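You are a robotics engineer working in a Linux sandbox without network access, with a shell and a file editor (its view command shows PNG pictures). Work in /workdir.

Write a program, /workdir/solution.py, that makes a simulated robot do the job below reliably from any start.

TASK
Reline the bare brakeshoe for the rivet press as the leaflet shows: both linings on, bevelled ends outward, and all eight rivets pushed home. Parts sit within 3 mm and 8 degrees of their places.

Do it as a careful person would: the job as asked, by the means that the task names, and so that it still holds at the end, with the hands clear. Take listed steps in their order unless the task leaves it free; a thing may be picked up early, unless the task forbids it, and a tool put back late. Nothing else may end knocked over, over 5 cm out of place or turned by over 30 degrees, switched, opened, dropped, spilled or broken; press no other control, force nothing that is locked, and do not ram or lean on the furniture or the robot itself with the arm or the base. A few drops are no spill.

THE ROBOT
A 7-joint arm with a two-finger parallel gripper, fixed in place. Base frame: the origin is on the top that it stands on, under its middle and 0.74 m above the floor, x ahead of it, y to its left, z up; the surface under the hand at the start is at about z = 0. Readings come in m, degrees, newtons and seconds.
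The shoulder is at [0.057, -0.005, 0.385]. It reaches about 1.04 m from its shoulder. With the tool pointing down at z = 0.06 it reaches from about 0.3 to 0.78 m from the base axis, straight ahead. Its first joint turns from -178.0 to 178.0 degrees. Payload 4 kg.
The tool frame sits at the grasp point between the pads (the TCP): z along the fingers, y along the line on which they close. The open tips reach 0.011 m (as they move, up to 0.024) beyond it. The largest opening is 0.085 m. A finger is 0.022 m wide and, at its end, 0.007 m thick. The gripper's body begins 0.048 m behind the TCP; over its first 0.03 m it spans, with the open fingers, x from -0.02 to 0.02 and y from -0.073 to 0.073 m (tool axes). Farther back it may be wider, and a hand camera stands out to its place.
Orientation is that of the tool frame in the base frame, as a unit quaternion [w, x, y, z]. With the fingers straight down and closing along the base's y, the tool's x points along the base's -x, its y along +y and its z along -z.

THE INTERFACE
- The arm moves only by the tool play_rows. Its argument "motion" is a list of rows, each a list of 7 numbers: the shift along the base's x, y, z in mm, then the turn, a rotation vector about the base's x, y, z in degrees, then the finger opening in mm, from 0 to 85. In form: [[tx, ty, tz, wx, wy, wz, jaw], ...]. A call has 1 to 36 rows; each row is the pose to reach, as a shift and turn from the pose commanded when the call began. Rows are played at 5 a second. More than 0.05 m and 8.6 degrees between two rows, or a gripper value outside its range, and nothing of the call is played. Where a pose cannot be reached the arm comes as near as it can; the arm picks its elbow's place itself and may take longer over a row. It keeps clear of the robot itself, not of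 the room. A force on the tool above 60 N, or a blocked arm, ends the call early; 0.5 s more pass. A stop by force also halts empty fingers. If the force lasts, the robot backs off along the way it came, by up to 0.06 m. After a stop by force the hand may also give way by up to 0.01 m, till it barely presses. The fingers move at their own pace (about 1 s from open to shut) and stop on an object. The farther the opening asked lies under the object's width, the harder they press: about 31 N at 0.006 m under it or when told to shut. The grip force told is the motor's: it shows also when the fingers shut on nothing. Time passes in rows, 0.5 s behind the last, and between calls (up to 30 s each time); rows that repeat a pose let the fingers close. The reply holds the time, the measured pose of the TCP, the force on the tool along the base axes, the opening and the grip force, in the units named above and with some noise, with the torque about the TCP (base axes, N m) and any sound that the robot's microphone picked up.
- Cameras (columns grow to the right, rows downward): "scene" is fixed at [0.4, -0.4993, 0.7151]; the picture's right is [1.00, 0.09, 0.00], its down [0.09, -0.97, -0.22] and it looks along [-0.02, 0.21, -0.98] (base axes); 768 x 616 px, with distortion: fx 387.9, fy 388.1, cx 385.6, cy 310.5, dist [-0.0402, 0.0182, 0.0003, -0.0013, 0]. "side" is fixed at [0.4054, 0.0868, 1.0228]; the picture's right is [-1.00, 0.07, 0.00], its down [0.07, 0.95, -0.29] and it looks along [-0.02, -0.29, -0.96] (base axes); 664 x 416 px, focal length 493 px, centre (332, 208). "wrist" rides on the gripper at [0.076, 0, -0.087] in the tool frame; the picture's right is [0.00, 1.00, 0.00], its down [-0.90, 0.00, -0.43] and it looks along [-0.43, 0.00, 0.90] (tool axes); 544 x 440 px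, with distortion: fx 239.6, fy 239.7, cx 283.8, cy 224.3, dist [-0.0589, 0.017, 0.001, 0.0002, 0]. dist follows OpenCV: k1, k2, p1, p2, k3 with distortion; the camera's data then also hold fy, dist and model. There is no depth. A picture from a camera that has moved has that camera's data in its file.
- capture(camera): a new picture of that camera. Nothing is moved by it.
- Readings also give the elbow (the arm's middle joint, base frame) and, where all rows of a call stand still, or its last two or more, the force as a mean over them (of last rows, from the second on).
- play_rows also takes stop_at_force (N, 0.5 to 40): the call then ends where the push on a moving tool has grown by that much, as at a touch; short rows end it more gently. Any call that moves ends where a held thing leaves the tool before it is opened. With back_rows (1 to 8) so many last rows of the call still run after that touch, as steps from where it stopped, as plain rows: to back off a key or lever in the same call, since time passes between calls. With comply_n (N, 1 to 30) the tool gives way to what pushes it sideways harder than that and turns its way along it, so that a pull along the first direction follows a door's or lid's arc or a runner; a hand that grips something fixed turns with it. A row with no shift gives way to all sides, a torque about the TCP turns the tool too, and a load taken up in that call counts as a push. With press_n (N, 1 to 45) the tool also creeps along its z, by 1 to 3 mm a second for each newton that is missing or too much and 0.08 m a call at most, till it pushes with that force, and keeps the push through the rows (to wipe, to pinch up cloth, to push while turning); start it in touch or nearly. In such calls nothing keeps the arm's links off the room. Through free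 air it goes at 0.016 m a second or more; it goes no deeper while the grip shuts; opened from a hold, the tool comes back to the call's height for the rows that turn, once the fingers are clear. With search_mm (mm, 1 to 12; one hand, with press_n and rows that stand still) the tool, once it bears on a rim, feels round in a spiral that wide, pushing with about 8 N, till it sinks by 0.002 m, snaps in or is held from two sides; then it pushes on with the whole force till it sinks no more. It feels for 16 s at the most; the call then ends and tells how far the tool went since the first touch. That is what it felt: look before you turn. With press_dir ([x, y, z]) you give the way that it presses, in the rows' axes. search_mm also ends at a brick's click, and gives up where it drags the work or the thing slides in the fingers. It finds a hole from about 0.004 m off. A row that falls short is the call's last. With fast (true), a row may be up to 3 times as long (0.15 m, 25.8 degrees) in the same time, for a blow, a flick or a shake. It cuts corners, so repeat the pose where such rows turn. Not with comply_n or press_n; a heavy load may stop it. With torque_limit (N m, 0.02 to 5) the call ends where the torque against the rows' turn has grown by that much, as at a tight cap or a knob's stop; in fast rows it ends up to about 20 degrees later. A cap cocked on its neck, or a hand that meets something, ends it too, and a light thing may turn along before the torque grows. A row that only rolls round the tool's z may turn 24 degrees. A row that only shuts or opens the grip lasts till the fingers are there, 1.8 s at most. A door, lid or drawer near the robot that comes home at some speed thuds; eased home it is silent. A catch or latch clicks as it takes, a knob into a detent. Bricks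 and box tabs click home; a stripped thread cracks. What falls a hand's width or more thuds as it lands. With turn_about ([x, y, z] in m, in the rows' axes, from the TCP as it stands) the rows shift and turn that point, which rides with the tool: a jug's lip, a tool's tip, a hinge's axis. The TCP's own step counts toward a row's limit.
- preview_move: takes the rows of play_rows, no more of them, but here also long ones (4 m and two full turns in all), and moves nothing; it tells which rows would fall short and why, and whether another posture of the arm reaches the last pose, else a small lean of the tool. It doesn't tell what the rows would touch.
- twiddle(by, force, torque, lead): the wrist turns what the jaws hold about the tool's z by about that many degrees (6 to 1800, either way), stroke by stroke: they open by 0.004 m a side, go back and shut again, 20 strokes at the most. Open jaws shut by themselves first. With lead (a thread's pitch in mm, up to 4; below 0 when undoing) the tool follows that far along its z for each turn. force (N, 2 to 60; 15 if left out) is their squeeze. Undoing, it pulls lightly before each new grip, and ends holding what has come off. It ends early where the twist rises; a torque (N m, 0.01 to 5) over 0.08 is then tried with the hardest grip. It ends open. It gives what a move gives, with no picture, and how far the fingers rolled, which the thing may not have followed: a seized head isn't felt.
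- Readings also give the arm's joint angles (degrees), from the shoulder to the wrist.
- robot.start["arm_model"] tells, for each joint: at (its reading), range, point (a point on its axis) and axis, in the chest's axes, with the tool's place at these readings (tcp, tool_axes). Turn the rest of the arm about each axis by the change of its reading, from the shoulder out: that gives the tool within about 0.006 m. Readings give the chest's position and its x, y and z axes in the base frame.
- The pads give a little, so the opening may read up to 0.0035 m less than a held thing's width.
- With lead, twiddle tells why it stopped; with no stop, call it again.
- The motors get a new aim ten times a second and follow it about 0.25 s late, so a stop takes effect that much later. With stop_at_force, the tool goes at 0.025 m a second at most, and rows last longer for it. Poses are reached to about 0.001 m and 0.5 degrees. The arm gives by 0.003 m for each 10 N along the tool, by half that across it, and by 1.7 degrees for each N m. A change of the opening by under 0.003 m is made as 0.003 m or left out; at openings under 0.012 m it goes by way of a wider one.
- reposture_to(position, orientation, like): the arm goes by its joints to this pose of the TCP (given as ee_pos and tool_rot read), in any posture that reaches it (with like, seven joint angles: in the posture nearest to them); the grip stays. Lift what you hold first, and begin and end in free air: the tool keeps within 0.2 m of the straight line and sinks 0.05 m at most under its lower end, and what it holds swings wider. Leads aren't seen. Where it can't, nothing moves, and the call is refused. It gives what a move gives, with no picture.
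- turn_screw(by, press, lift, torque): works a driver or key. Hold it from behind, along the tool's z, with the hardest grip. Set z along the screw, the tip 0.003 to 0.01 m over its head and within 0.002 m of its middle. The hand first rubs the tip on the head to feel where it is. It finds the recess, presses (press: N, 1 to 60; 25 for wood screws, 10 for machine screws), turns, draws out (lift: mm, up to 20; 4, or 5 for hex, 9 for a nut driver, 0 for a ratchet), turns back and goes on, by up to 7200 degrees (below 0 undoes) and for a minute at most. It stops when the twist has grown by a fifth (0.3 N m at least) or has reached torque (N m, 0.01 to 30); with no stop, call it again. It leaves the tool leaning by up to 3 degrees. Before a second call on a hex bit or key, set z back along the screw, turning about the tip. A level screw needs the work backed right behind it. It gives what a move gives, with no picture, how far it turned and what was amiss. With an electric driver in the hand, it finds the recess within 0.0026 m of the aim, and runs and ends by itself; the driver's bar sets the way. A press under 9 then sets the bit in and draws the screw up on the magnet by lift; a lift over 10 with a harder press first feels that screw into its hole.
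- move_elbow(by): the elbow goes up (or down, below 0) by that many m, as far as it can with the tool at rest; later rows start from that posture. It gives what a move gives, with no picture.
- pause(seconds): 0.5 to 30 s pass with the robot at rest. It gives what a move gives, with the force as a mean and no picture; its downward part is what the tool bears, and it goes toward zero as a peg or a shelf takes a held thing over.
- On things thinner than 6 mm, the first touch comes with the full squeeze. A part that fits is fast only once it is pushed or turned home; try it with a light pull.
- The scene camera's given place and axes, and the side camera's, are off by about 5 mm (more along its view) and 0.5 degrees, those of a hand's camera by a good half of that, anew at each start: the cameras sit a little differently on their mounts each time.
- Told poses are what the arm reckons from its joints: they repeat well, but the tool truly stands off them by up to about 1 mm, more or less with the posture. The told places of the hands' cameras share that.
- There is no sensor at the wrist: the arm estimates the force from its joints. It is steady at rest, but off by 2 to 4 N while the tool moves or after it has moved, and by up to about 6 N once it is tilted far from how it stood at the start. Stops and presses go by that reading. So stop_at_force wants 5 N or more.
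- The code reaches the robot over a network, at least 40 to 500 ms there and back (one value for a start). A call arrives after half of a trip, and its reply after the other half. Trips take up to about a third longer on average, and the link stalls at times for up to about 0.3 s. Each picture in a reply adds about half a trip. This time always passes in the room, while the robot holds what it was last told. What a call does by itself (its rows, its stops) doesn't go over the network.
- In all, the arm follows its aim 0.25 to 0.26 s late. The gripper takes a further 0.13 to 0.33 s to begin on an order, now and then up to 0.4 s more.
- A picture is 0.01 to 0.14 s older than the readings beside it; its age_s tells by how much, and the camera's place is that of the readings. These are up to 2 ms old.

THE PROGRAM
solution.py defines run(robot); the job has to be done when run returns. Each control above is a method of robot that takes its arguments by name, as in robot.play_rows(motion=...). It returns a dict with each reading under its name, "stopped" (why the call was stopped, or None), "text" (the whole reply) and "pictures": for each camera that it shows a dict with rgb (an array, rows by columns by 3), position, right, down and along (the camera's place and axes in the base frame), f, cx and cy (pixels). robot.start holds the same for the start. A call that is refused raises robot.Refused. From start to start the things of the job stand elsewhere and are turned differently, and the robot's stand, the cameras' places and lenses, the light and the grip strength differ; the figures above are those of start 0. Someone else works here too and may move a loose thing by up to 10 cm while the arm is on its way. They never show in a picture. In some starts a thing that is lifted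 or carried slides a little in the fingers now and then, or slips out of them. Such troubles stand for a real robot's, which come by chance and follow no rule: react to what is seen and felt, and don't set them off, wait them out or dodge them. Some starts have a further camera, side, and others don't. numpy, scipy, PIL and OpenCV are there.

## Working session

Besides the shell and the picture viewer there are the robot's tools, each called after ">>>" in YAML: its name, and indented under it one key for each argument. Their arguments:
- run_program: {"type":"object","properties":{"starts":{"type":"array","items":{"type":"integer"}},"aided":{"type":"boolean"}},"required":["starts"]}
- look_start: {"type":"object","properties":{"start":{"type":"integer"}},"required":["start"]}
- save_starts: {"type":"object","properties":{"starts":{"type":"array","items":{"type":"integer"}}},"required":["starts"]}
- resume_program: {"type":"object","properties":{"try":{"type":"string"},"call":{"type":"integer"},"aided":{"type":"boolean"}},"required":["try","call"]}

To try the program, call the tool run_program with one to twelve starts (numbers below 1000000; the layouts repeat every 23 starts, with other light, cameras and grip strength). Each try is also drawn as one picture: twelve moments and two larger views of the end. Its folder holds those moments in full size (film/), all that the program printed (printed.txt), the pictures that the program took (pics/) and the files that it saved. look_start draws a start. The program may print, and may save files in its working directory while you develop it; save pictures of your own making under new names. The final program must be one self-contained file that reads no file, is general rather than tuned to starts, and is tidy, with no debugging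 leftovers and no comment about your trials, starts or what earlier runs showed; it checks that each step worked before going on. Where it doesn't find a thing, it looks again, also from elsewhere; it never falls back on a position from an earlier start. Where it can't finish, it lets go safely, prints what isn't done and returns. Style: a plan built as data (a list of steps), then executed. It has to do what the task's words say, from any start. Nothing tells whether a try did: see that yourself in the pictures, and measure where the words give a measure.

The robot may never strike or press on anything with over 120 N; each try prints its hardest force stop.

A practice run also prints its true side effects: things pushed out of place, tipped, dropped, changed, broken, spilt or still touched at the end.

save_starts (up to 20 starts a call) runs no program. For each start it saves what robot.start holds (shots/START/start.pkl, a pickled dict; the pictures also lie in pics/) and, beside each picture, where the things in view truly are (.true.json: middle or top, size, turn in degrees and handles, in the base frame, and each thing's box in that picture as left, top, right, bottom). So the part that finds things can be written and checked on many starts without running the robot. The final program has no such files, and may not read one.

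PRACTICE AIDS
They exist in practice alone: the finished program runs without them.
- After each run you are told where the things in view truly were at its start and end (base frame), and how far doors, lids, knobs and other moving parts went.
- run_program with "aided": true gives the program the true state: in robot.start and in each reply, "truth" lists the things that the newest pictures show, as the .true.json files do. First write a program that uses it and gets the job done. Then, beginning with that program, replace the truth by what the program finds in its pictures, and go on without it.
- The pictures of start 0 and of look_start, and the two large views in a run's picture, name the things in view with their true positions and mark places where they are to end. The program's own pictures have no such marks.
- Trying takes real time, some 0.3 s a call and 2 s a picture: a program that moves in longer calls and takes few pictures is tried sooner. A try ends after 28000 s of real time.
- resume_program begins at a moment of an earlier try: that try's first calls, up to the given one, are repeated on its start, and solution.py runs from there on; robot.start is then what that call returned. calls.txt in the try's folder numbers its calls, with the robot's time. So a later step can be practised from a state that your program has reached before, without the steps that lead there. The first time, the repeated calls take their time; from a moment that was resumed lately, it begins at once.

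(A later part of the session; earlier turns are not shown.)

```bash
cd /workdir && wc -l src/*.py && cat src/10_base.py src/20_view.py
```

```text
  161 src/10_base.py
  278 src/20_view.py
   68 src/30_shoe.py
  193 src/40_parts.py
   41 src/45_things.py
  185 src/50_arm.py
  318 src/60_bench.py
  479 src/70_job.py
 1723 total
"""Reline a brakeshoe: left lining, its four rivets, right lining, its four rivets.

Lengths are in mm and angles in degrees. A pose is a 4 x 4 matrix. The frames are:
  board   on the table under the shoe's middle; x along the shoe, y towards the leaflet
  lining  in the middle of its outer face; x towards the bevelled end, z outward
  rivet   in the middle of its head; the shank runs along -z
"""
import contextlib
import copy
import itertools
from collections import Counter
from dataclasses import dataclass, replace

import cv2
import numpy as np
from scipy import ndimage
from scipy.spatial.transform import Rotation

# The parts
BOARD_X, BOARD_Y, BOARD_TOP = 360, (-100, 180), 12
CRADLE_X, CRADLE_Y, CRADLE_TOP = 149.7, 44.6, 24
SHOE_RADIUS, SHOE_TOP, HALF_WIDTH = 165, 95, 28
LINING_RADIUS, LINING_ARC, LINING_SEAT, LINING_RISE = 175, 21.9, 22.5, 23
BEVEL_START, BEVEL_END, BEVEL_RADIUS = 16.5, 22.35, 169.6
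HOLE_ARC, HOLE_Y, HOLE_RADIUS, BORE_RADIUS = 11, 15, 3.3, 6.7
HEAD_RADIUS, HEAD_HALF, SHANK_RADIUS, SHANK_END, CHAMFER = 6, 1.5, 2.5, 21.5, 1.5
RING_RADIUS, RING_TOP = 9.7, 21
RINGS = np.array([(x, y, RING_TOP) for x in (-291, -235, 235, 291) for y in (45, 97)], float)
LEAFLET_HALF, LEAFLET_LENGTH, LEAFLET_LEAN = 210, 305, 30

# The robot
SHOULDER = np.array([60.0, 0.0, 385.0])
UPPER_ARM, FOREARM, HAND_LENGTH = 420.8, 314.4, 309.5
NEAREST, FARTHEST = 252, 720
PAD_HALF, PAD_LENGTH = 11, 37.5
WIDE_OPEN = 85
STANDOFF = 28
FLOOR_DOUBT = 2.5
UP = np.array([0.0, 0.0, 1.0])
POINT_DOWN = np.diag([1.0, -1.0, -1.0, 1.0])


class Setback(Exception):
    """A step did not work this time."""


# ---------------------------------------------------------------- geometry

inv = np.linalg.inv


def norm(v):
    return np.sqrt(np.square(v).sum(-1))


def unit(v):
    v = np.asarray(v, float)
    return v / np.maximum(norm(v), 1e-9)[..., None]


def wrap(angle):
    return (angle + 180) % 360 - 180


def sin(angle):
    return np.sin(np.radians(angle))


def cos(angle):
    return np.cos(np.radians(angle))


def bearing(v):
    return np.degrees(np.arctan2(v[1], v[0]))


def angle_between(a, b):
    return np.degrees(np.arccos(np.clip(unit(a) @ unit(b), -1, 1)))


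def shift(x=0.0, y=0.0, z=0.0):
    pose = np.eye(4)
    pose[:3, 3] = x, y, z
    return pose


def turn(x=0.0, y=0.0, z=0.0):
    pose = np.eye(4)
    pose[:3, :3] = cv2.Rodrigues(np.radians(np.array([x, y, z], float)))[0]
    return pose


def turn_of(pose):
    return Rotation.from_matrix(pose[:3, :3]).as_rotvec(degrees=True)


def at(pose):
    return pose[:3, 3]


def axis(pose):
    return pose[:3, 2]


def carry(pose, points):
    return np.asarray(points, float) @ pose[:3, :3].T + at(pose)


def nudge(pose, change):
    """The pose shifted and turned in its own axes."""
    return pose @ shift(*change[:3]) @ turn(*change[3:])


def swing(a, b):
    """The shortest turn that takes direction a to direction b, as a rotation vector."""
    return unit(np.cross(a, b)) * angle_between(a, b)


def between(start, goal, share):
    """The pose at this share of the direct way from start to goal."""
    rotation = turn(*turn_of(goal @ inv(start)) * share)
    return shift(*(at(start) + (at(goal) - at(start)) * share)) @ rotation @ shift(*-at(start)) @ start


def near(a, b, distance, angle=180):
    return norm(at(a) - at(b)) <= distance and norm(turn_of(a @ inv(b))) <= angle


def grid(*values):
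    return np.stack(np.meshgrid(*values, indexing="ij"), -1).astype(float)


def cloud(*values):
    return grid(*values).reshape(-1, len(values))


def on_arc(radius, angle, y):
    return np.stack(np.broadcast_arrays(radius * sin(angle), y, radius * cos(angle)), -1).astype(float)


SHOE_AXIS = shift(z=SHOE_TOP - SHOE_RADIUS)


def lining_seat(side):
    """Where a lining belongs, in the board's frame; side is -1 (left) or 1 (right)."""
    return SHOE_AXIS @ turn(z=90 - 90 * side) @ turn(y=LINING_SEAT) @ shift(z=LINING_RADIUS)


def along_lining(angle, y=0.0):
    """A place on a lining's outer face, in the lining's frame."""
    return shift(z=-LINING_RADIUS) @ turn(y=angle) @ shift(y=y, z=LINING_RADIUS)


BORES = [along_lining(a * HOLE_ARC, b * HOLE_Y) for a, b in ((-1, 1), (1, -1), (-1, -1), (1, 1))]


def tip_reach(gap):
    """How far the finger tips reach beyond the grasp point at this opening."""
    return np.sqrt(57.15 ** 2 - (gap / 2 - 5.7) ** 2) - 32.75


# ---------------------------------------------------------------- pictures

class View:
    """A picture with its camera's lens and pose; for the wrist camera also the hand's state."""

    def __init__(self, picture, tool=None, gap=None, mount=None):
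        self.rgb = np.asarray(picture["rgb"], np.float32)
        self.focus = np.array([picture["f"], picture.get("fy", picture["f"])])
        self.centre = np.array([picture["cx"], picture["cy"]]) - 0.5
        self.dist = np.array(picture.get("dist", np.zeros(5)), float)
        self.tool, self.gap = tool, gap
        self.camera = told_camera(picture)
        self.open = np.zeros(self.rgb.shape[:2], np.float32)
        self.open[3:-3, 3:-3] = 1
        if tool is not None:
            self.seat(mount)

    def seat(self, mount):
        """Places the camera on the hand, and blanks what the gripper hides."""
        self.camera = self.tool @ mount
        self.open[3:-3, 3:-3] = 1
        self.open = self.without(carry(self.tool, hull) for hull in finger_hulls(self.gap)).open

    def without(self, hulls):
        """The picture with these convex things blanked."""
        view = copy.copy(self)
        view.open = self.open.copy()
        for hull in hulls:
            cv2.fillConvexPoly(view.open, cv2.convexHull(np.round(self.project(hull)).astype(np.int32)), 0)
        return view

    def project(self, points, camera=None):
        camera = self.camera if camera is None else camera
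        local = (points - at(camera)) @ camera[:3, :3]
        depth = np.maximum(local[..., 2], 1)
        x, y = np.clip(local[..., 0] / depth, -9, 9), np.clip(local[..., 1] / depth, -9, 9)
        r2 = np.minimum(x * x + y * y, 4)
        k1, k2, p1, p2, k3 = self.dist
        gain = 1 + r2 * (k1 + r2 * (k2 + r2 * k3))
        bent = (x * gain + 2 * p1 * x * y + p2 * (r2 + 2 * x * x), y * gain + p1 * (r2 + 2 * y * y) + 2 * p2 * x * y)
        return np.stack(bent, -1) * self.focus + self.centre

    def rays(self, pixels):
        """The slopes of the pixels' rays in the camera's frame."""
        return cv2.undistortPoints(((pixels - self.centre) / self.focus)[:, None], np.eye(3), self.dist)[:, 0]

    def read(self, layer, points):
        """A layer's values at these points, and whether the picture shows them."""
        pixels = self.project(points)
        return sample(layer, pixels), sample(self.open, pixels) > 0.99

    def blueness(self):
        """How much bluer each pixel is than the bench's wood, which is the warmest large thing in any light."""
        red, _, blue = cv2.split(cv2.GaussianBlur(self.rgb, (0, 0), 1))
        balance = (blue - red) / (blue + red + 10)
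        return balance - np.percentile(balance, 5)

    def tints(self):
        """For each pixel its yellowness, its redness and its brightness."""
        red, green, blue = cv2.split(np.log(cv2.GaussianBlur(self.rgb, (0, 0), 0.8) + 8))
        return np.dstack([green - blue, red - green, green])

    def lightness(self):
        return np.log(self.rgb.mean(2) + 10)


def told_camera(picture):
    pose = shift(*np.array(picture["position"]) * 1000)
    left, _, right = np.linalg.svd(np.c_[picture["right"], picture["down"], picture["along"]])
    pose[:3, :3] = left @ right
    return pose


def finger_hulls(gap):
    """Corners of the convex pieces of the gripper that the wrist camera sees."""
    tip, half = tip_reach(gap), gap / 2
    hulls = [cloud((-22, 22), (-75, 75), (-75, -46))]
    for side in (-1, 1):
        pieces = (cloud((-11.5, 11.5), (half - 0.3, half + 8.5), (tip - 40, tip + 1)),
                  cloud((-9, 9), (half, half + 16), (tip - 40, tip - 3)),
                  np.r_[cloud((-16, 16), (half, half + 22), (tip - 50, tip - 35)),
                        cloud((-21, 21), (4, 75), (-70, -60)),
                        cloud((-16, 16), (half + 36,), (tip - 42,))])
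        hulls += [piece * (1, side, 1) for piece in pieces]
    return hulls


def sample(layer, pixels):
    if layer.ndim == 3:
        return np.stack([sample(layer[..., k], pixels) for k in range(layer.shape[2])], -1)
    return ndimage.map_coordinates(layer, [pixels[..., 1], pixels[..., 0]], order=1, mode="nearest")


def vote(views, layers, points):
    """The mean of the layers at these points over the pictures that show them, and the number of those."""
    values, seen = np.array([view.read(layer, points) for view, layer in zip(views, layers)]).swapaxes(0, 1)
    return (values * seen).sum(0) / np.maximum(seen.sum(0), 1), seen.sum(0)


def ramp(value, low, high):
    return np.clip((value - low) / (high - low), 0, 1)


def disc(width):
    return cv2.getStructuringElement(cv2.MORPH_ELLIPSE, (width, width))


def prominence(layer, width):
    """How far spots that are narrower than this stand out from all round them."""
    ground = cv2.erode(layer, disc(width))
    for _ in range(2 * width):
        ground = np.minimum(cv2.dilate(ground, np.ones((3, 3))), layer)
    return layer - ground


def specks(layer, width):
    """The layer without its patches that are longer than this."""
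    _, labels, stats, _ = cv2.connectedComponentsWithStats((layer > 0.15).astype(np.uint8))
    return layer * (stats[:, 2:4].max(1) <= width)[labels]


def peaks(score, spacing, least):
    """The cells of the local maxima of a map, best first."""
    cells = np.argwhere((score == ndimage.maximum_filter(score, spacing)) & (score > least))
    return sorted(map(tuple, cells), key=lambda cell: -score[cell])


# ---------------------------------------------------------------- edge models
# A model is an array with one row for each edge point: its place, its tangent, the normal of its face,
# the normal of the narrow flank below it, and how squarely (a cosine) the face has to be seen for the
# edge to count. Where a flank is only just in view, its upper edge is lost beside its lower one.

def edge(points, tangents, normals, facing, flank=(0, 0, 0)):
    return np.c_[np.hstack(np.broadcast_arrays(points, tangents, normals, flank)), np.full(len(points), facing)]


def line_edge(a, b, count, normal, facing=0.3, flank=(0, 0, 0)):
    a, b = np.array(a, float), np.array(b, float)
    return edge(np.linspace(a, b, count + 2)[1:-1], unit(b - a), normal, facing, flank)


def arc_edge(radius, angles, y, normal=None, facing=0.35, flank=(0, 0, 0)):
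    normal = on_arc(1, angles, 0) if normal is None else normal
    return edge(on_arc(radius, angles, y), on_arc(1, angles + 90, 0), normal, facing, flank)


def circle_edge(radius, count, facing=0.45):
    angles = np.arange(count) * 360 / count
    spokes = np.c_[cos(angles), sin(angles), 0 * angles]
    return edge(spokes * radius, np.cross(UP, spokes), UP, facing)


def posed(pose, model):
    directions = model[:, 3:12].reshape(-1, 3) @ pose[:3, :3].T
    return np.c_[carry(pose, model[:, :3]), directions.reshape(-1, 9), model[:, 12]]


def cradle_model():
    edges = []
    for a in (-1, 1):
        edges.append(line_edge((a * CRADLE_X, -CRADLE_Y, CRADLE_TOP), (a * CRADLE_X, CRADLE_Y, CRADLE_TOP), 16, UP))
        edges += [line_edge((a * CRADLE_X, b, CRADLE_TOP), (a * 100, b, CRADLE_TOP), 9, UP)
                  for b in (-CRADLE_Y, CRADLE_Y)]
    return np.vstack(edges)


def shoe_model():
    edges = [posed(SHOE_AXIS, arc_edge(SHOE_RADIUS, np.linspace(-42, 42, 50), y)) for y in (-HALF_WIDTH, HALF_WIDTH)]
    for side, bore in itertools.product((-1, 1), BORES):
        hole = lining_seat(side) @ bore @ shift(z=SHOE_RADIUS - LINING_RADIUS)
        edges.append(posed(hole, circle_edge(HOLE_RADIUS, 14)))
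    return np.vstack(edges + [cradle_model()])


def lining_outline():
    slope, edges = on_arc(1, LINING_ARC + 18, 0), []
    square_end, thin_end = on_arc(1, -LINING_ARC - 90, 0), on_arc(1, LINING_ARC + 90, 0)
    for radius, angle, *face in ((LINING_RADIUS, -LINING_ARC, on_arc(1, -LINING_ARC, 0), 0.15),
                                 (SHOE_RADIUS, -LINING_ARC, square_end, 0.15),
                                 (BEVEL_RADIUS, BEVEL_END, slope, 0.15, thin_end),
                                 (SHOE_RADIUS, BEVEL_END, thin_end, 0)):
        edges.append(line_edge(on_arc(radius, angle, -HALF_WIDTH), on_arc(radius, angle, HALF_WIDTH), 20, *face))
    for y in (-HALF_WIDTH, HALF_WIDTH):
        flank = (0, np.sign(y), 0)
        bevel = on_arc(LINING_RADIUS, BEVEL_START, y), on_arc(BEVEL_RADIUS, LINING_ARC, y)
        edges += [arc_edge(LINING_RADIUS, np.linspace(1 - LINING_ARC, BEVEL_START - 0.5, 30), y, flank=flank),
                  arc_edge(SHOE_RADIUS, np.linspace(1 - LINING_ARC, LINING_ARC - 1, 30), y, flank, 0),
                  line_edge(*bevel, 6, slope, 0.15, flank)]
    return posed(shift(z=-LINING_RADIUS), np.vstack(edges))


def pad_model(gap):
    """The pale side faces of the two finger pads, in the tool's frame."""
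    tip, edges = tip_reach(gap), []
    for side in (-1, 1):
        inner, outer = side * (gap / 2 + 1.3), side * (gap / 2 + 6.7)
        edges += [line_edge((PAD_HALF, y, tip), (PAD_HALF, y, tip - PAD_LENGTH), 14, (1, 0, 0)) for y in (inner, outer)]
        edges.append(line_edge((PAD_HALF, inner, tip - PAD_LENGTH), (PAD_HALF, outer, tip - PAD_LENGTH), 8, (1, 0, 0)))
    return np.vstack(edges)


SHOE_EDGES = shoe_model()
BORE_EDGES = np.vstack([posed(bore, circle_edge(BORE_RADIUS, 18, 0.25)) for bore in BORES])
LINING_EDGES = np.r_[lining_outline(), BORE_EDGES]


@dataclass
class Match:
    """Where a picture shows edges near those of a model."""
    rows: np.ndarray
    pixels: np.ndarray
    across: np.ndarray
    expected: int

    def misses(self, view, points, camera=None):
        return ((view.project(points[self.rows], camera) - self.pixels) * self.across).sum(1)


def match_edges(view, model, reach, contrast=7):
    """Looks for a colour step within reach (pixels) of each visible point of a posed model."""
    pixels = view.project(model[:, :3])
    to_camera = unit(at(view.camera) - model[:, :3])
    face, flank = (to_camera * model[:, 6:9]).sum(1), (to_camera * model[:, 9:12]).sum(1)
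    rows = np.flatnonzero((face > model[:, 12]) & ((flank <= 0) | (flank > 0.4)) & (sample(view.open, pixels) > 0.99))
    pixels = pixels[rows]
    along = unit(view.project(model[rows, :3] + 0.3 * model[rows, 3:6]) - pixels)
    across = along[:, ::-1] * (-1, 1)
    offsets = np.arange(-reach - 1.5, reach + 1.6, 0.5)
    line = pixels[:, None] + across[:, None] * offsets[:, None]
    colours = sum(sample(view.rgb, line + k * along[:, None]) for k in (-0.6, 0.6)) / 2
    steps = norm(colours[:, 4:] - colours[:, :-4])
    offsets, before, step, after = offsets[3:-3], steps[:, :-2], steps[:, 1:-1], steps[:, 2:]
    crest = (step >= before) & (step > after) & (step > contrast) & (sample(view.open, line[:, 3:-3]) > 0.99)
    best = (crest * step * np.exp(-0.5 * (offsets / reach) ** 2)).argmax(1)
    pick = np.arange(len(rows)), best
    offset = offsets[best] + 0.25 * (before - after)[pick] / np.minimum((before - 2 * step + after)[pick], -1e-6)
    found = crest[pick]
    return Match(rows[found], (pixels + across * offset[:, None])[found], across[found], len(rows))


def settle(misses, change, slack, tolerance):
    """A few robust Gauss-Newton steps; slack is how far each unknown may stray from zero."""
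    slack = np.maximum(np.array(slack, float), 1e-4)
    error = misses(change)
    slopes = np.stack([(misses(change + step) - error) / 0.01 for step in np.eye(len(change)) * 0.01], 1)
    step = np.zeros(len(change))
    for _ in range(6):
        weighted = slopes.T / (1 + ((error + slopes @ step) / tolerance) ** 2)
        step = -np.linalg.solve(weighted @ slopes + np.diag(slack ** -2), weighted @ error + change / slack ** 2)
    return change + step


def best_of(fits):
    """The best of several fits; each begins with its pose and its merit."""
    return max(fits, key=lambda fit: fit[1], default=(None, 0))


def edge_support(views, model, contrast=7):
    """The share of a posed model's edges that the pictures confirm."""
    matches = [match_edges(view, model, 1.5, contrast) for view in views]
    misses = np.concatenate([match.misses(view, model[:, :3]) for view, match in zip(views, matches)])
    return np.exp(-0.5 * (misses / 0.7) ** 2).sum() / max(sum(match.expected for match in matches), len(model) / 4)


def fit_edges(views, model, guess, slack, reaches=(6, 4, 3, 2, 1.5)):
    """Fits a model's pose to pictures. Gives the pose and its support."""
    change = np.zeros(6)

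    def misses(trial):
        points = carry(nudge(guess, trial), model[:, :3])
        return np.concatenate([match.misses(view, points) for view, match in zip(views, matches)])

    for reach in reaches:
        matches = [match_edges(view, posed(nudge(guess, change), model), reach) for view in views]
        change = settle(misses, change, slack, reach / 4)
    return nudge(guess, change), edge_support(views, posed(nudge(guess, change), model))
```

```bash
cd /workdir && cat src/70_job.py
```

```text
# ---------------------------------------------------------------- the job

LEFT, RIGHT = -1, 1
SIDE_NAMES = {LEFT: "left", RIGHT: "right"}

# A sight: a point of the board's frame, the camera's distance, bearing and slant from it, maybe the hand's heading.
SHOE_SIGHTS = [((-40, 0, 80), 200, 180, 20, 180), ((0, 0, 80), 190, 90, 20, 90),
               ((30, 0, 80), 200, 45, 15, 30), ((0, 0, 80), 200, -90, 5, 90)]
SEARCH_AREAS = np.r_[cloud((-290, 0, 290), (-140, 110)), cloud((-470, 470), (-120, 110))]
AREA_HALF = 190

# Where a rivet's end is tried, one after the other, round the place at which its hole is seen.
FEELS = [(0, 0), (1.6, 0), (-1.6, 0), (0, 1.4), (0, -1.4), (3.2, 0), (-3.2, 0),
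         (1.8, 1.4), (1.8, -1.4), (-1.8, 1.4), (-1.8, -1.4)]


def area_sights(x, y):
    side = 1 if x > 0 else -1
    return [((x - 15 * side, y - 110, 20), 240, 90 + 30 * side, 15), ((x, y + 40, 20), 230, 90, 10),
            ((x, y + 40, 20), 230, 90 + 90 * side, 30), ((x, y + 20, 20), 230, -90 - 30 * side, 25)]


def lining_sights(side):
    return [(at(lining_seat(side)) * (0.8, 1, 1), 190, way * (90 - 20 * side), 22) for way in (1, -1)]


def misfit(lining, side):
    """How far the bores of a lining (in the board's frame) stand beside the shoe's holes, and how far over them."""
    offsets = np.array([at(inv(lining_seat(side) @ bore) @ lining @ bore) for bore in BORES])
    return norm(offsets[:, :2]).max(), abs(offsets[:, 2]).max()


class Job:
    def __init__(self, robot):
        self.arm = Arm(robot)
        self.home = self.goal = self.arm.tool
        self.board = self.tint = None
        self.held = self.grip = None
        self.clutter, self.loose, self.failed = [], [], []
        self.bench_views = []
        self.laid = {}
        self.done = set()

    # Getting about

    def space(self, without=None):
        things = [carry(part.pose, part.body) for part in self.loose if part is not without]
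        return Space(self.board, self.clutter + things, self.failed, self.arm.heading())

    def on_board(self, pose):
        return at(inv(self.board) @ pose)

    def free_path(self, goal):
        """The lowest route to a pose that keeps the hand and its load clear."""
        space, boxes = self.space(), hand_boxes(max(self.arm.gap, self.arm.jaw))
        if self.held:
            load = carry(self.grip.pose, self.held.body)
            boxes = np.vstack([boxes, np.r_[load.min(0), load.max(0), 9]])
        wanted = np.minimum(np.minimum(space.room(self.arm.aim, boxes), space.room(goal, boxes)) - 3, 15)
        for level in range(110, 351, 30):
            path = self.arm.route(goal, level)
            if all((space.room(tool, boxes) >= wanted).all() for tool in path):
                break
        return path

    def untwist(self, goal):
        """Brings the arm into its plain posture, leading a flipped wrist through its straight position if need be."""
        for leans in ((22,), (52, 22)):
            for lean in leans:
                if not self.arm.follow(self.free_path(aloft(self.arm.aim, lean))) and self.arm.stopped:
                    raise Setback(self.arm.stopped)
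                self.arm.raise_elbow()
            if self.arm.unwind(aloft(goal)) and not self.arm.twisted():
                return

    def travel(self, goal):
        self.arm.raise_elbow()
        self.goal, path = goal, self.free_path(goal)
        if (self.arm.twisted() and not near(self.arm.aim, goal, 60, 45)) or not self.arm.can_follow(path):
            self.untwist(goal)
            path = self.free_path(goal)
        self.arm.go(path)

    def see(self, sights):
        """Pictures from those of the sights to which the camera can be brought."""
        views, yaw = [], bearing(self.board[:3, 0])
        self.arm.jaw = WIDE_OPEN
        for point, distance, side, slant, *heading in sights:
            target = carry(self.board, point)
            tool = self.space().viewpoint(self.arm.mount, target, distance, yaw + side, slant, *np.add(heading, yaw))
            if tool is not None:
                self.travel(tool)
                views.append(self.arm.look())
        return views

    # Finding things

    def bare(self, views):
        """The pictures without what covers the shoe."""
        hulls = [carry(self.board @ pose, Lining.hull) for pose in self.laid.values()]
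        if self.held:
            hulls.append(carry(self.arm.tool @ self.grip.pose, self.held.hull))
        return [view.without(hulls) for view in views]

    def brass(self, views):
        return [Brass(view, self.tint) for view in views]

    def note_clutter(self, views):
        self.bench_views = (self.bench_views + views)[-16:]
        leaflet = leaflet_points(self.bench_views, self.board, self.tint)
        self.clutter = [leaflet if len(leaflet) else self.clutter[0], cloth_points(self.bench_views, self.board)]

    def find_shoe(self):
        """Finds the shoe roughly in all cameras, then finely from close by."""
        if self.board is not None:
            self.travel(self.home)
        for aside in (0, 25, -25):
            self.arm.move(turn(z=aside) @ self.home, 40)
            overview = [self.arm.look(name) for name in self.arm.cameras]
            for self.board in shoe_guesses(overview, (300, 0), 750, 8):
                wide_leaflet = on_leaflet(np.arange(-BOARD_X, BOARD_X + 1, 20), np.arange(0, 320, 20))
                self.clutter = [carry(self.board @ shift(y=BOARD_Y[1]), wide_leaflet)]
                views = self.see([((0, 0, 60), 300, 90, 3)])
                for guess in shoe_guesses(views, at(self.board), 270, 3)[:1]:
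                    self.board = fit_edges(views, SHOE_EDGES, guess, (20, 20, 4, 0.5, 0.5, 5))[0]
                    views += self.see(SHOE_SIGHTS)
                    board, mount, support = calibrate(views, self.board, self.arm.mount)
                    if support > 0.6 - 0.15 * len(self.laid):
                        self.board, self.arm.mount, self.tint = board, mount, board_tint(views, board)
                        self.note_clutter(views)
                        self.clutter.append(cloth_points(views + overview, board))
                        return
                self.travel(self.home)
        raise Setback("the shoe is nowhere to be seen")

    def survey(self, centre):
        """Finds the loose parts round a place of the board's frame."""
        def inside(part, margin):
            return abs(self.on_board(part.pose)[:2] - centre).max() < AREA_HALF + margin

        def seated(pose):
            on_shoe = abs(norm(at(inv(self.board @ SHOE_AXIS) @ pose)) - LINING_RADIUS) < 6
            return on_shoe and any(near(pose, self.board @ laid, 80) for laid in self.laid.values())

        views = self.see(area_sights(*centre))
        if len(views) < 2:
            return
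        linings = [part for part in map(Lining, find_linings(views)) if inside(part, 40) and not seated(part.pose)]
        maps = self.brass(view.without(carry(self.board, hull) for hull in SHOE_HULLS) for view in views)
        found = linings + [Rivet(pose) for pose in find_rivets(maps, self.board, centre, AREA_HALF)]
        elsewhere = [part for part in self.loose if not inside(part, -30)]
        self.loose = found + [part for part in elsewhere if not any(same(part, new) for new in found)]
        self.note_clutter(views)

    def find_parts(self, side):
        self.survey((295 * side, 60))

    def check_side(self, side):
        """Looks at one half of the shoe, and notes whether its lining and each of its rivets are in place."""
        views = self.see(lining_sights(side))
        if not views:
            raise Setback("the camera can't be brought over the shoe")
        seat = self.board @ lining_seat(side)
        seen = [Lining(pose) for pose in find_linings(views, [seat]) if near(pose, seat, 45)][:1]
        board = self.confirm_shoe([view.without(carry(lining.pose, lining.hull) for lining in seen) for view in views])
        beside, over = misfit(inv(board) @ seen[0].pose, side) if seen else (np.inf, np.inf)
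        riveted = any(Step(Job.insert_rivet, side, bore) in self.done for bore in range(len(BORES)))
        self.loose = [part for part in self.loose if not any(same(part, lining) for lining in seen)]
        if beside < (3 if riveted else 2) and over < 2.8:
            self.laid[side] = inv(self.board) @ seen[0].pose
            self.done.add(Step(Job.lay_lining, side))
            self.check_bores(side, range(len(BORES)), views)
        else:
            self.laid.pop(side, None)
            self.loose += seen
            self.done -= {step for step in PLAN if step.side == side and step.action is not Job.find_parts}

    def check_bores(self, side, bores, views):
        maps = self.brass(views)
        for bore in bores:
            share = brass_in_bore(maps, self.mouth(side, bore))
            if share is not None and share > 0.4:
                self.done.add(Step(Job.insert_rivet, side, bore))
            elif share is not None:
                self.done -= {Step(Job.insert_rivet, side, bore), Step(Job.push_rivet, side, bore)}

    def confirm_shoe(self, views):
        """The board's pose as these pictures show it; the known one if they show little of it."""
        slack = 3, 3, 0.1, 0.02, 0.02, 0.5
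        board, support = fit_edges(self.bare(views), SHOE_EDGES, self.board, slack, (4, 3, 2, 1.5))
        if support < 0.2:
            raise Setback("the shoe is not where it was")
        return board if support > 0.55 else self.board

    def confirm_lining(self, side, view):
        """Takes the pose of a lining on the shoe anew from a picture."""
        pose, support = fit_lining([view], self.board @ self.laid[side], (3, 3, 1.5, 0.5, 0.5, 1), (5, 4, 3, 2, 1.5))
        if support < 0.5 or misfit(inv(self.board) @ pose, side)[0] > 4:
            raise Setback("the lining is not where it was")
        self.laid[side] = inv(self.board) @ pose

    def mouth(self, side, bore):
        return self.board @ self.laid[side] @ BORES[bore]

    # Handling

    def best_move(self, parts, goal):
        """The easiest move with one of these parts, passing over those for which the arm has no posture."""
        for _ in range(4):
            move = cheapest(self.space(part).plan(part, goal, 3) for part in parts)
            if move is None or self.arm.can_reach(move.tool):
                break
            self.failed.append(move.tool)
        return move

    def choose(self, kind, side, goal):
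        """The easiest move with a part of this kind: one on the shoe, else one from this side. Searches if need be."""
        def rank(part):
            x, _, z = self.on_board(part.pose)
            return z < 60, x * side < -CRADLE_X

        last_place = self.on_board(self.failed[-1])[:2] if self.failed else (295 * side, 60)
        for area in [None, *sorted(SEARCH_AREAS, key=lambda area: norm(area - last_place))]:
            if area is not None:
                self.survey(area)
            parts = [part for part in self.loose if isinstance(part, kind)]
            for _, group in itertools.groupby(sorted(parts, key=rank), rank):
                move = self.best_move(list(group), goal)
                if move:
                    return move
        raise Setback(f"no {kind.name} is within reach")

    def check_load(self):
        if abs(self.arm.gap - self.grip.width) > 3.5:
            raise Setback(f"the {self.held.name} is not in the fingers as it should be")

    def pick_up(self, move):
        arm, part, grip = self.arm, move.part, move.grip
        arm.jaw = grip.opening
        self.travel(lifted(move.tool, STANDOFF))
        pose, found = part.refit(arm.look(), self.tint, move.tool @ grip.pose)
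        if not found:
            raise Setback(f"the {part.name} is not where it was")
        tool = grip.tool(pose)
        arm.move(lifted(tool, 18))
        arm.touch(lifted(tool, -4 if grip.on_floor else 0), 6 if grip.on_floor else 8)
        if not near(arm.aim, tool, 4.5 if grip.on_floor else 2.5):
            raise Setback(f"the fingers met something beside the {part.name}")
        if arm.stopped:
            arm.move(lifted(arm.aim, 0.6))
        arm.grip(max(grip.width - 12, 0))
        self.loose.remove(part)
        self.held, self.grip = part, replace(grip)
        if arm.touch(lifted(arm.aim, STANDOFF), 15) > 5:
            self.let_go()
            raise Setback(f"the {part.name} did not come up")
        self.check_load()

    def inspect_load(self):
        """Looks at how the held part sits in the fingers. Gives the picture."""
        self.check_load()
        view = self.arm.look()
        heads = [carry(self.mouth(step.side, step.bore), cylinder(BORE_RADIUS + 1.5, -1, 0))
                 for step in self.done if step.action is Job.insert_rivet]
        plain = view.without(heads) if isinstance(self.held, Rivet) else view
        pose, found = self.held.refit_held(plain, self.tint, view.tool @ self.grip.pose)
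        if not found:
            raise Setback(f"the {self.held.name} has shifted in the fingers")
        self.grip.pose = inv(view.tool) @ pose
        return view

    def bring(self, goal, height):
        """Carries the held part to this height over the easiest of its goal's poses. Gives that pose and a picture."""
        for _ in range(3):
            target = self.space().placing(self.grip, goal(self.grip))[1]
            if target is None:
                break
            hover = target @ shift(z=height)
            if near(self.arm.aim, self.grip.tool(hover), 20, 25):
                self.arm.move(self.grip.tool(hover))
            else:
                self.travel(self.grip.tool(hover))
            view = self.inspect_load()
            if near(view.tool @ self.grip.pose, hover, 8, 6):
                return target, view
        raise Setback(f"the {self.held.name} can't be placed as it is held")

    def let_go(self, direction=UP):
        self.arm.grip(min(max(self.grip.opening, self.arm.gap + 8), WIDE_OPEN))
        self.held = self.grip = None
        self.arm.move(shift(*direction * STANDOFF) @ self.arm.aim)

    def lower(self, tool, direction=UP):
        """Sets the held part down at about this pose of the tool, by touch."""
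        self.arm.move(shift(*direction * 9) @ tool)
        self.arm.touch(shift(*direction * -8) @ tool)
        self.let_go(direction)

    def put_down(self, stop):
        """Puts the held part on the board, and looks at how it has come to rest."""
        if isinstance(stop, Rivet) and not stop.stands:
            target = self.space().placing(self.grip, stop.alike())[1]
            if target is None:
                raise Setback("the rivet can't be put down as it is held")
            self.travel(lifted(self.grip.tool(target), STANDOFF))
        else:
            target = self.bring(lambda grip: stop.alike(), STANDOFF)[0]
        self.lower(self.grip.tool(target))
        self.survey(self.on_board(stop.pose)[:2] - (0, 30))

    def fetch(self, kind, side, goal):
        """Gets a part into the hand with a grip that suits the goal."""
        for _ in range(6):
            move = self.choose(kind, side, goal)
            self.pick_up(move)
            if move.stop is None:
                return
            self.put_down(move.stop)
        raise Setback(f"no good grip on a {kind.name} was found")

    # Assembling

    def lay_lining(self, side):
        """Lays a lining on its holes, a hair inward so that it doesn't ride up on the cradle's end stop."""
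        def goal(grip):
            return [] if grip.rough else [board @ lining_seat(side) @ along_lining(-0.2)]

        board = self.board
        self.fetch(Lining, side, goal)
        beside = [self.grip.tool(board @ shift(y=y, z=55) @ lining_seat(side)) for y in (-85, 85)]
        choices = [(norm(at(tool) - at(self.arm.aim)) / 200, [tool], tool) for tool in beside]
        lookout = self.space().easiest(choices, WIDE_OPEN)[1]
        if lookout is not None:
            self.travel(lookout)
            board = self.confirm_shoe([self.inspect_load()])
        seat = self.bring(goal, 16)[0]
        self.lower(self.grip.tool(seat), axis(seat))
        self.check_side(side)
        if side not in self.laid:
            raise Setback("the lining does not lie on its holes")

    def insert_rivet(self, side, bore):
        def goal(grip):
            suits = protrusion(grip) > 10.5 and not grip.rough
            return spun(self.mouth(side, bore) @ shift(z=SHANK_END - 10)) if suits else []

        arm = self.arm
        self.fetch(Rivet, side, goal)
        for feel in FEELS:
            target, view = self.bring(goal, 24)
            in_bore = inv(self.mouth(side, bore)) @ target
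            self.confirm_lining(side, view.without([carry(view.tool @ self.grip.pose, Rivet.hull)]))
            to_hole = at(inv(self.laid[side] @ BORES[bore]) @ lining_seat(side) @ BORES[bore])[:2]
            entry = self.mouth(side, bore) @ shift(*to_hole / 2) @ in_bore @ shift(*feel, 10)
            arm.move(self.grip.tool(entry @ shift(z=5)))
            left = arm.touch(self.grip.tool(entry @ shift(z=1.5 - protrusion(self.grip))))
            self.check_load()
            if left < 2.5:
                return self.let_go(axis(entry))
            arm.move(self.grip.tool(entry @ shift(z=5)))
        raise Setback("the rivet does not find its hole")

    def push_rivet(self, side, bore):
        """Pushes on the head with shut fingers till they bear on the lining."""
        arm, mouth = self.arm, self.mouth(side, bore)
        tips = [(abs(lean) / 8, between_pads(0, lean, 6 * np.sign(lean), 5 * sin(abs(lean))))
                for lean in range(-30, 31, 10)]
        choices = [(drawback, [pose @ shift(z=height) @ inv(tip) for height in (6, STANDOFF)], pose @ inv(tip))
                   for drawback, tip in tips for pose in spun(mouth)]
        tool = self.space().easiest([(drawback + abs(winding(tool) - arm.heading()) / 120, needs, tool)
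                                     for drawback, needs, tool in choices], 0)[1]
        if tool is None:
            raise Setback("the rivet's head is out of reach")
        over = shift(*axis(mouth) * STANDOFF) @ tool
        arm.jaw = 0
        self.travel(over)
        for force in (12, 20, 28):
            arm.touch(shift(*axis(mouth) * -12) @ tool, force)
            height = carry(inv(mouth) @ arm.tool, tip_corners(0))[:, 2].min()
            arm.move(over)
            if height < 2:
                break
        arm.grip(60)
        view = arm.look()
        self.confirm_lining(side, view)
        self.check_bores(side, [bore], [view])
        if height >= 2 or Step(Job.insert_rivet, side, bore) not in self.done:
            raise Setback("the rivet is not home")

    # Setbacks

    def free_hand(self):
        """Backs off, and puts what is still in the fingers down on the board."""
        arm = self.arm
        if self.held and arm.gap < arm.jaw + 2:
            self.held = self.grip = None
        arm.follow(straight(arm.aim, within_reach(lifted(arm.aim, STANDOFF)), 10))
        if self.held:
            space = self.space()
            spots = space.free_spots(self.held) or [self.board @ shift(y=112, z=BOARD_TOP)]
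            stops = [pose for stop in self.held.stops(spots) for pose in stop.alike()]
            target = space.placing(self.grip, stops)[1]
            upright = tool_pose(at(spots[0]) + 35 * UP, (0, 0, 0), bearing(spots[0][:3, 0]))
            tool = upright if target is None else self.grip.tool(target)
            self.travel(shift(z=40) @ tool)
            arm.touch(shift(z=-15) @ tool)
            self.let_go()

    def recover(self, side):
        """Frees the hand, and looks again at all that a setback may have changed."""
        places = [self.arm.tool]
        self.failed.append(self.goal)
        self.free_hand()
        if Step(Job.find_shoe) not in self.done:
            return
        if not near(self.arm.tool, places[0], 80):
            places.append(self.arm.tool)
        for place in places:
            self.survey(np.minimum(self.on_board(place)[:2], (np.inf, 80)))
        if norm(self.on_board(places[0])[:2]) < 200:
            self.done.discard(Step(Job.find_shoe))
            self.check_side(side)
            self.done.add(Step(Job.find_shoe))

    def withdraw(self):
        if self.board is not None:
            self.free_hand()
            self.travel(self.home)


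@dataclass(frozen=True)
class Step:
    action: object
    side: int = None
    bore: int = None

    def perform(self, job):
        self.action(job, *(value for value in (self.side, self.bore) if value is not None))

    def __str__(self):
        number = self.bore is not None and str(self.bore + 1)
        return " ".join(filter(None, [self.action.__name__.replace("_", " "), number, SIDE_NAMES.get(self.side)]))


def make_plan():
    steps = [Step(Job.find_shoe), Step(Job.find_parts, RIGHT), Step(Job.find_parts, LEFT)]
    for side in (LEFT, RIGHT):
        steps.append(Step(Job.lay_lining, side))
        for bore in range(len(BORES)):
            steps += [Step(Job.insert_rivet, side, bore), Step(Job.push_rivet, side, bore)]
    return steps + [Step(Job.check_side, RIGHT), Step(Job.check_side, LEFT)]


PLAN = make_plan()
TRIES = 10


def run(robot):
    job, tries, troubled = Job(robot), Counter(), False
    while (todo := [step for step in PLAN if step not in job.done]) and tries[todo[0]] < TRIES:
        step = todo[0]
        try:
            if troubled:
                troubled = False
                job.recover(step.side)
            else:
                step.perform(job)
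                job.done.add(step)
        except (Setback, robot.Refused) as setback:
            print(f"{step}: {setback}")
            tries[step] += 1
            troubled = True
    for _ in range(TRIES):
        try:
            job.withdraw()
            break
        except (Setback, robot.Refused) as setback:
            print(f"withdraw: {setback}")
    print("Not done: " + ", ".join(map(str, todo)) if todo else "The shoe is relined.")
```

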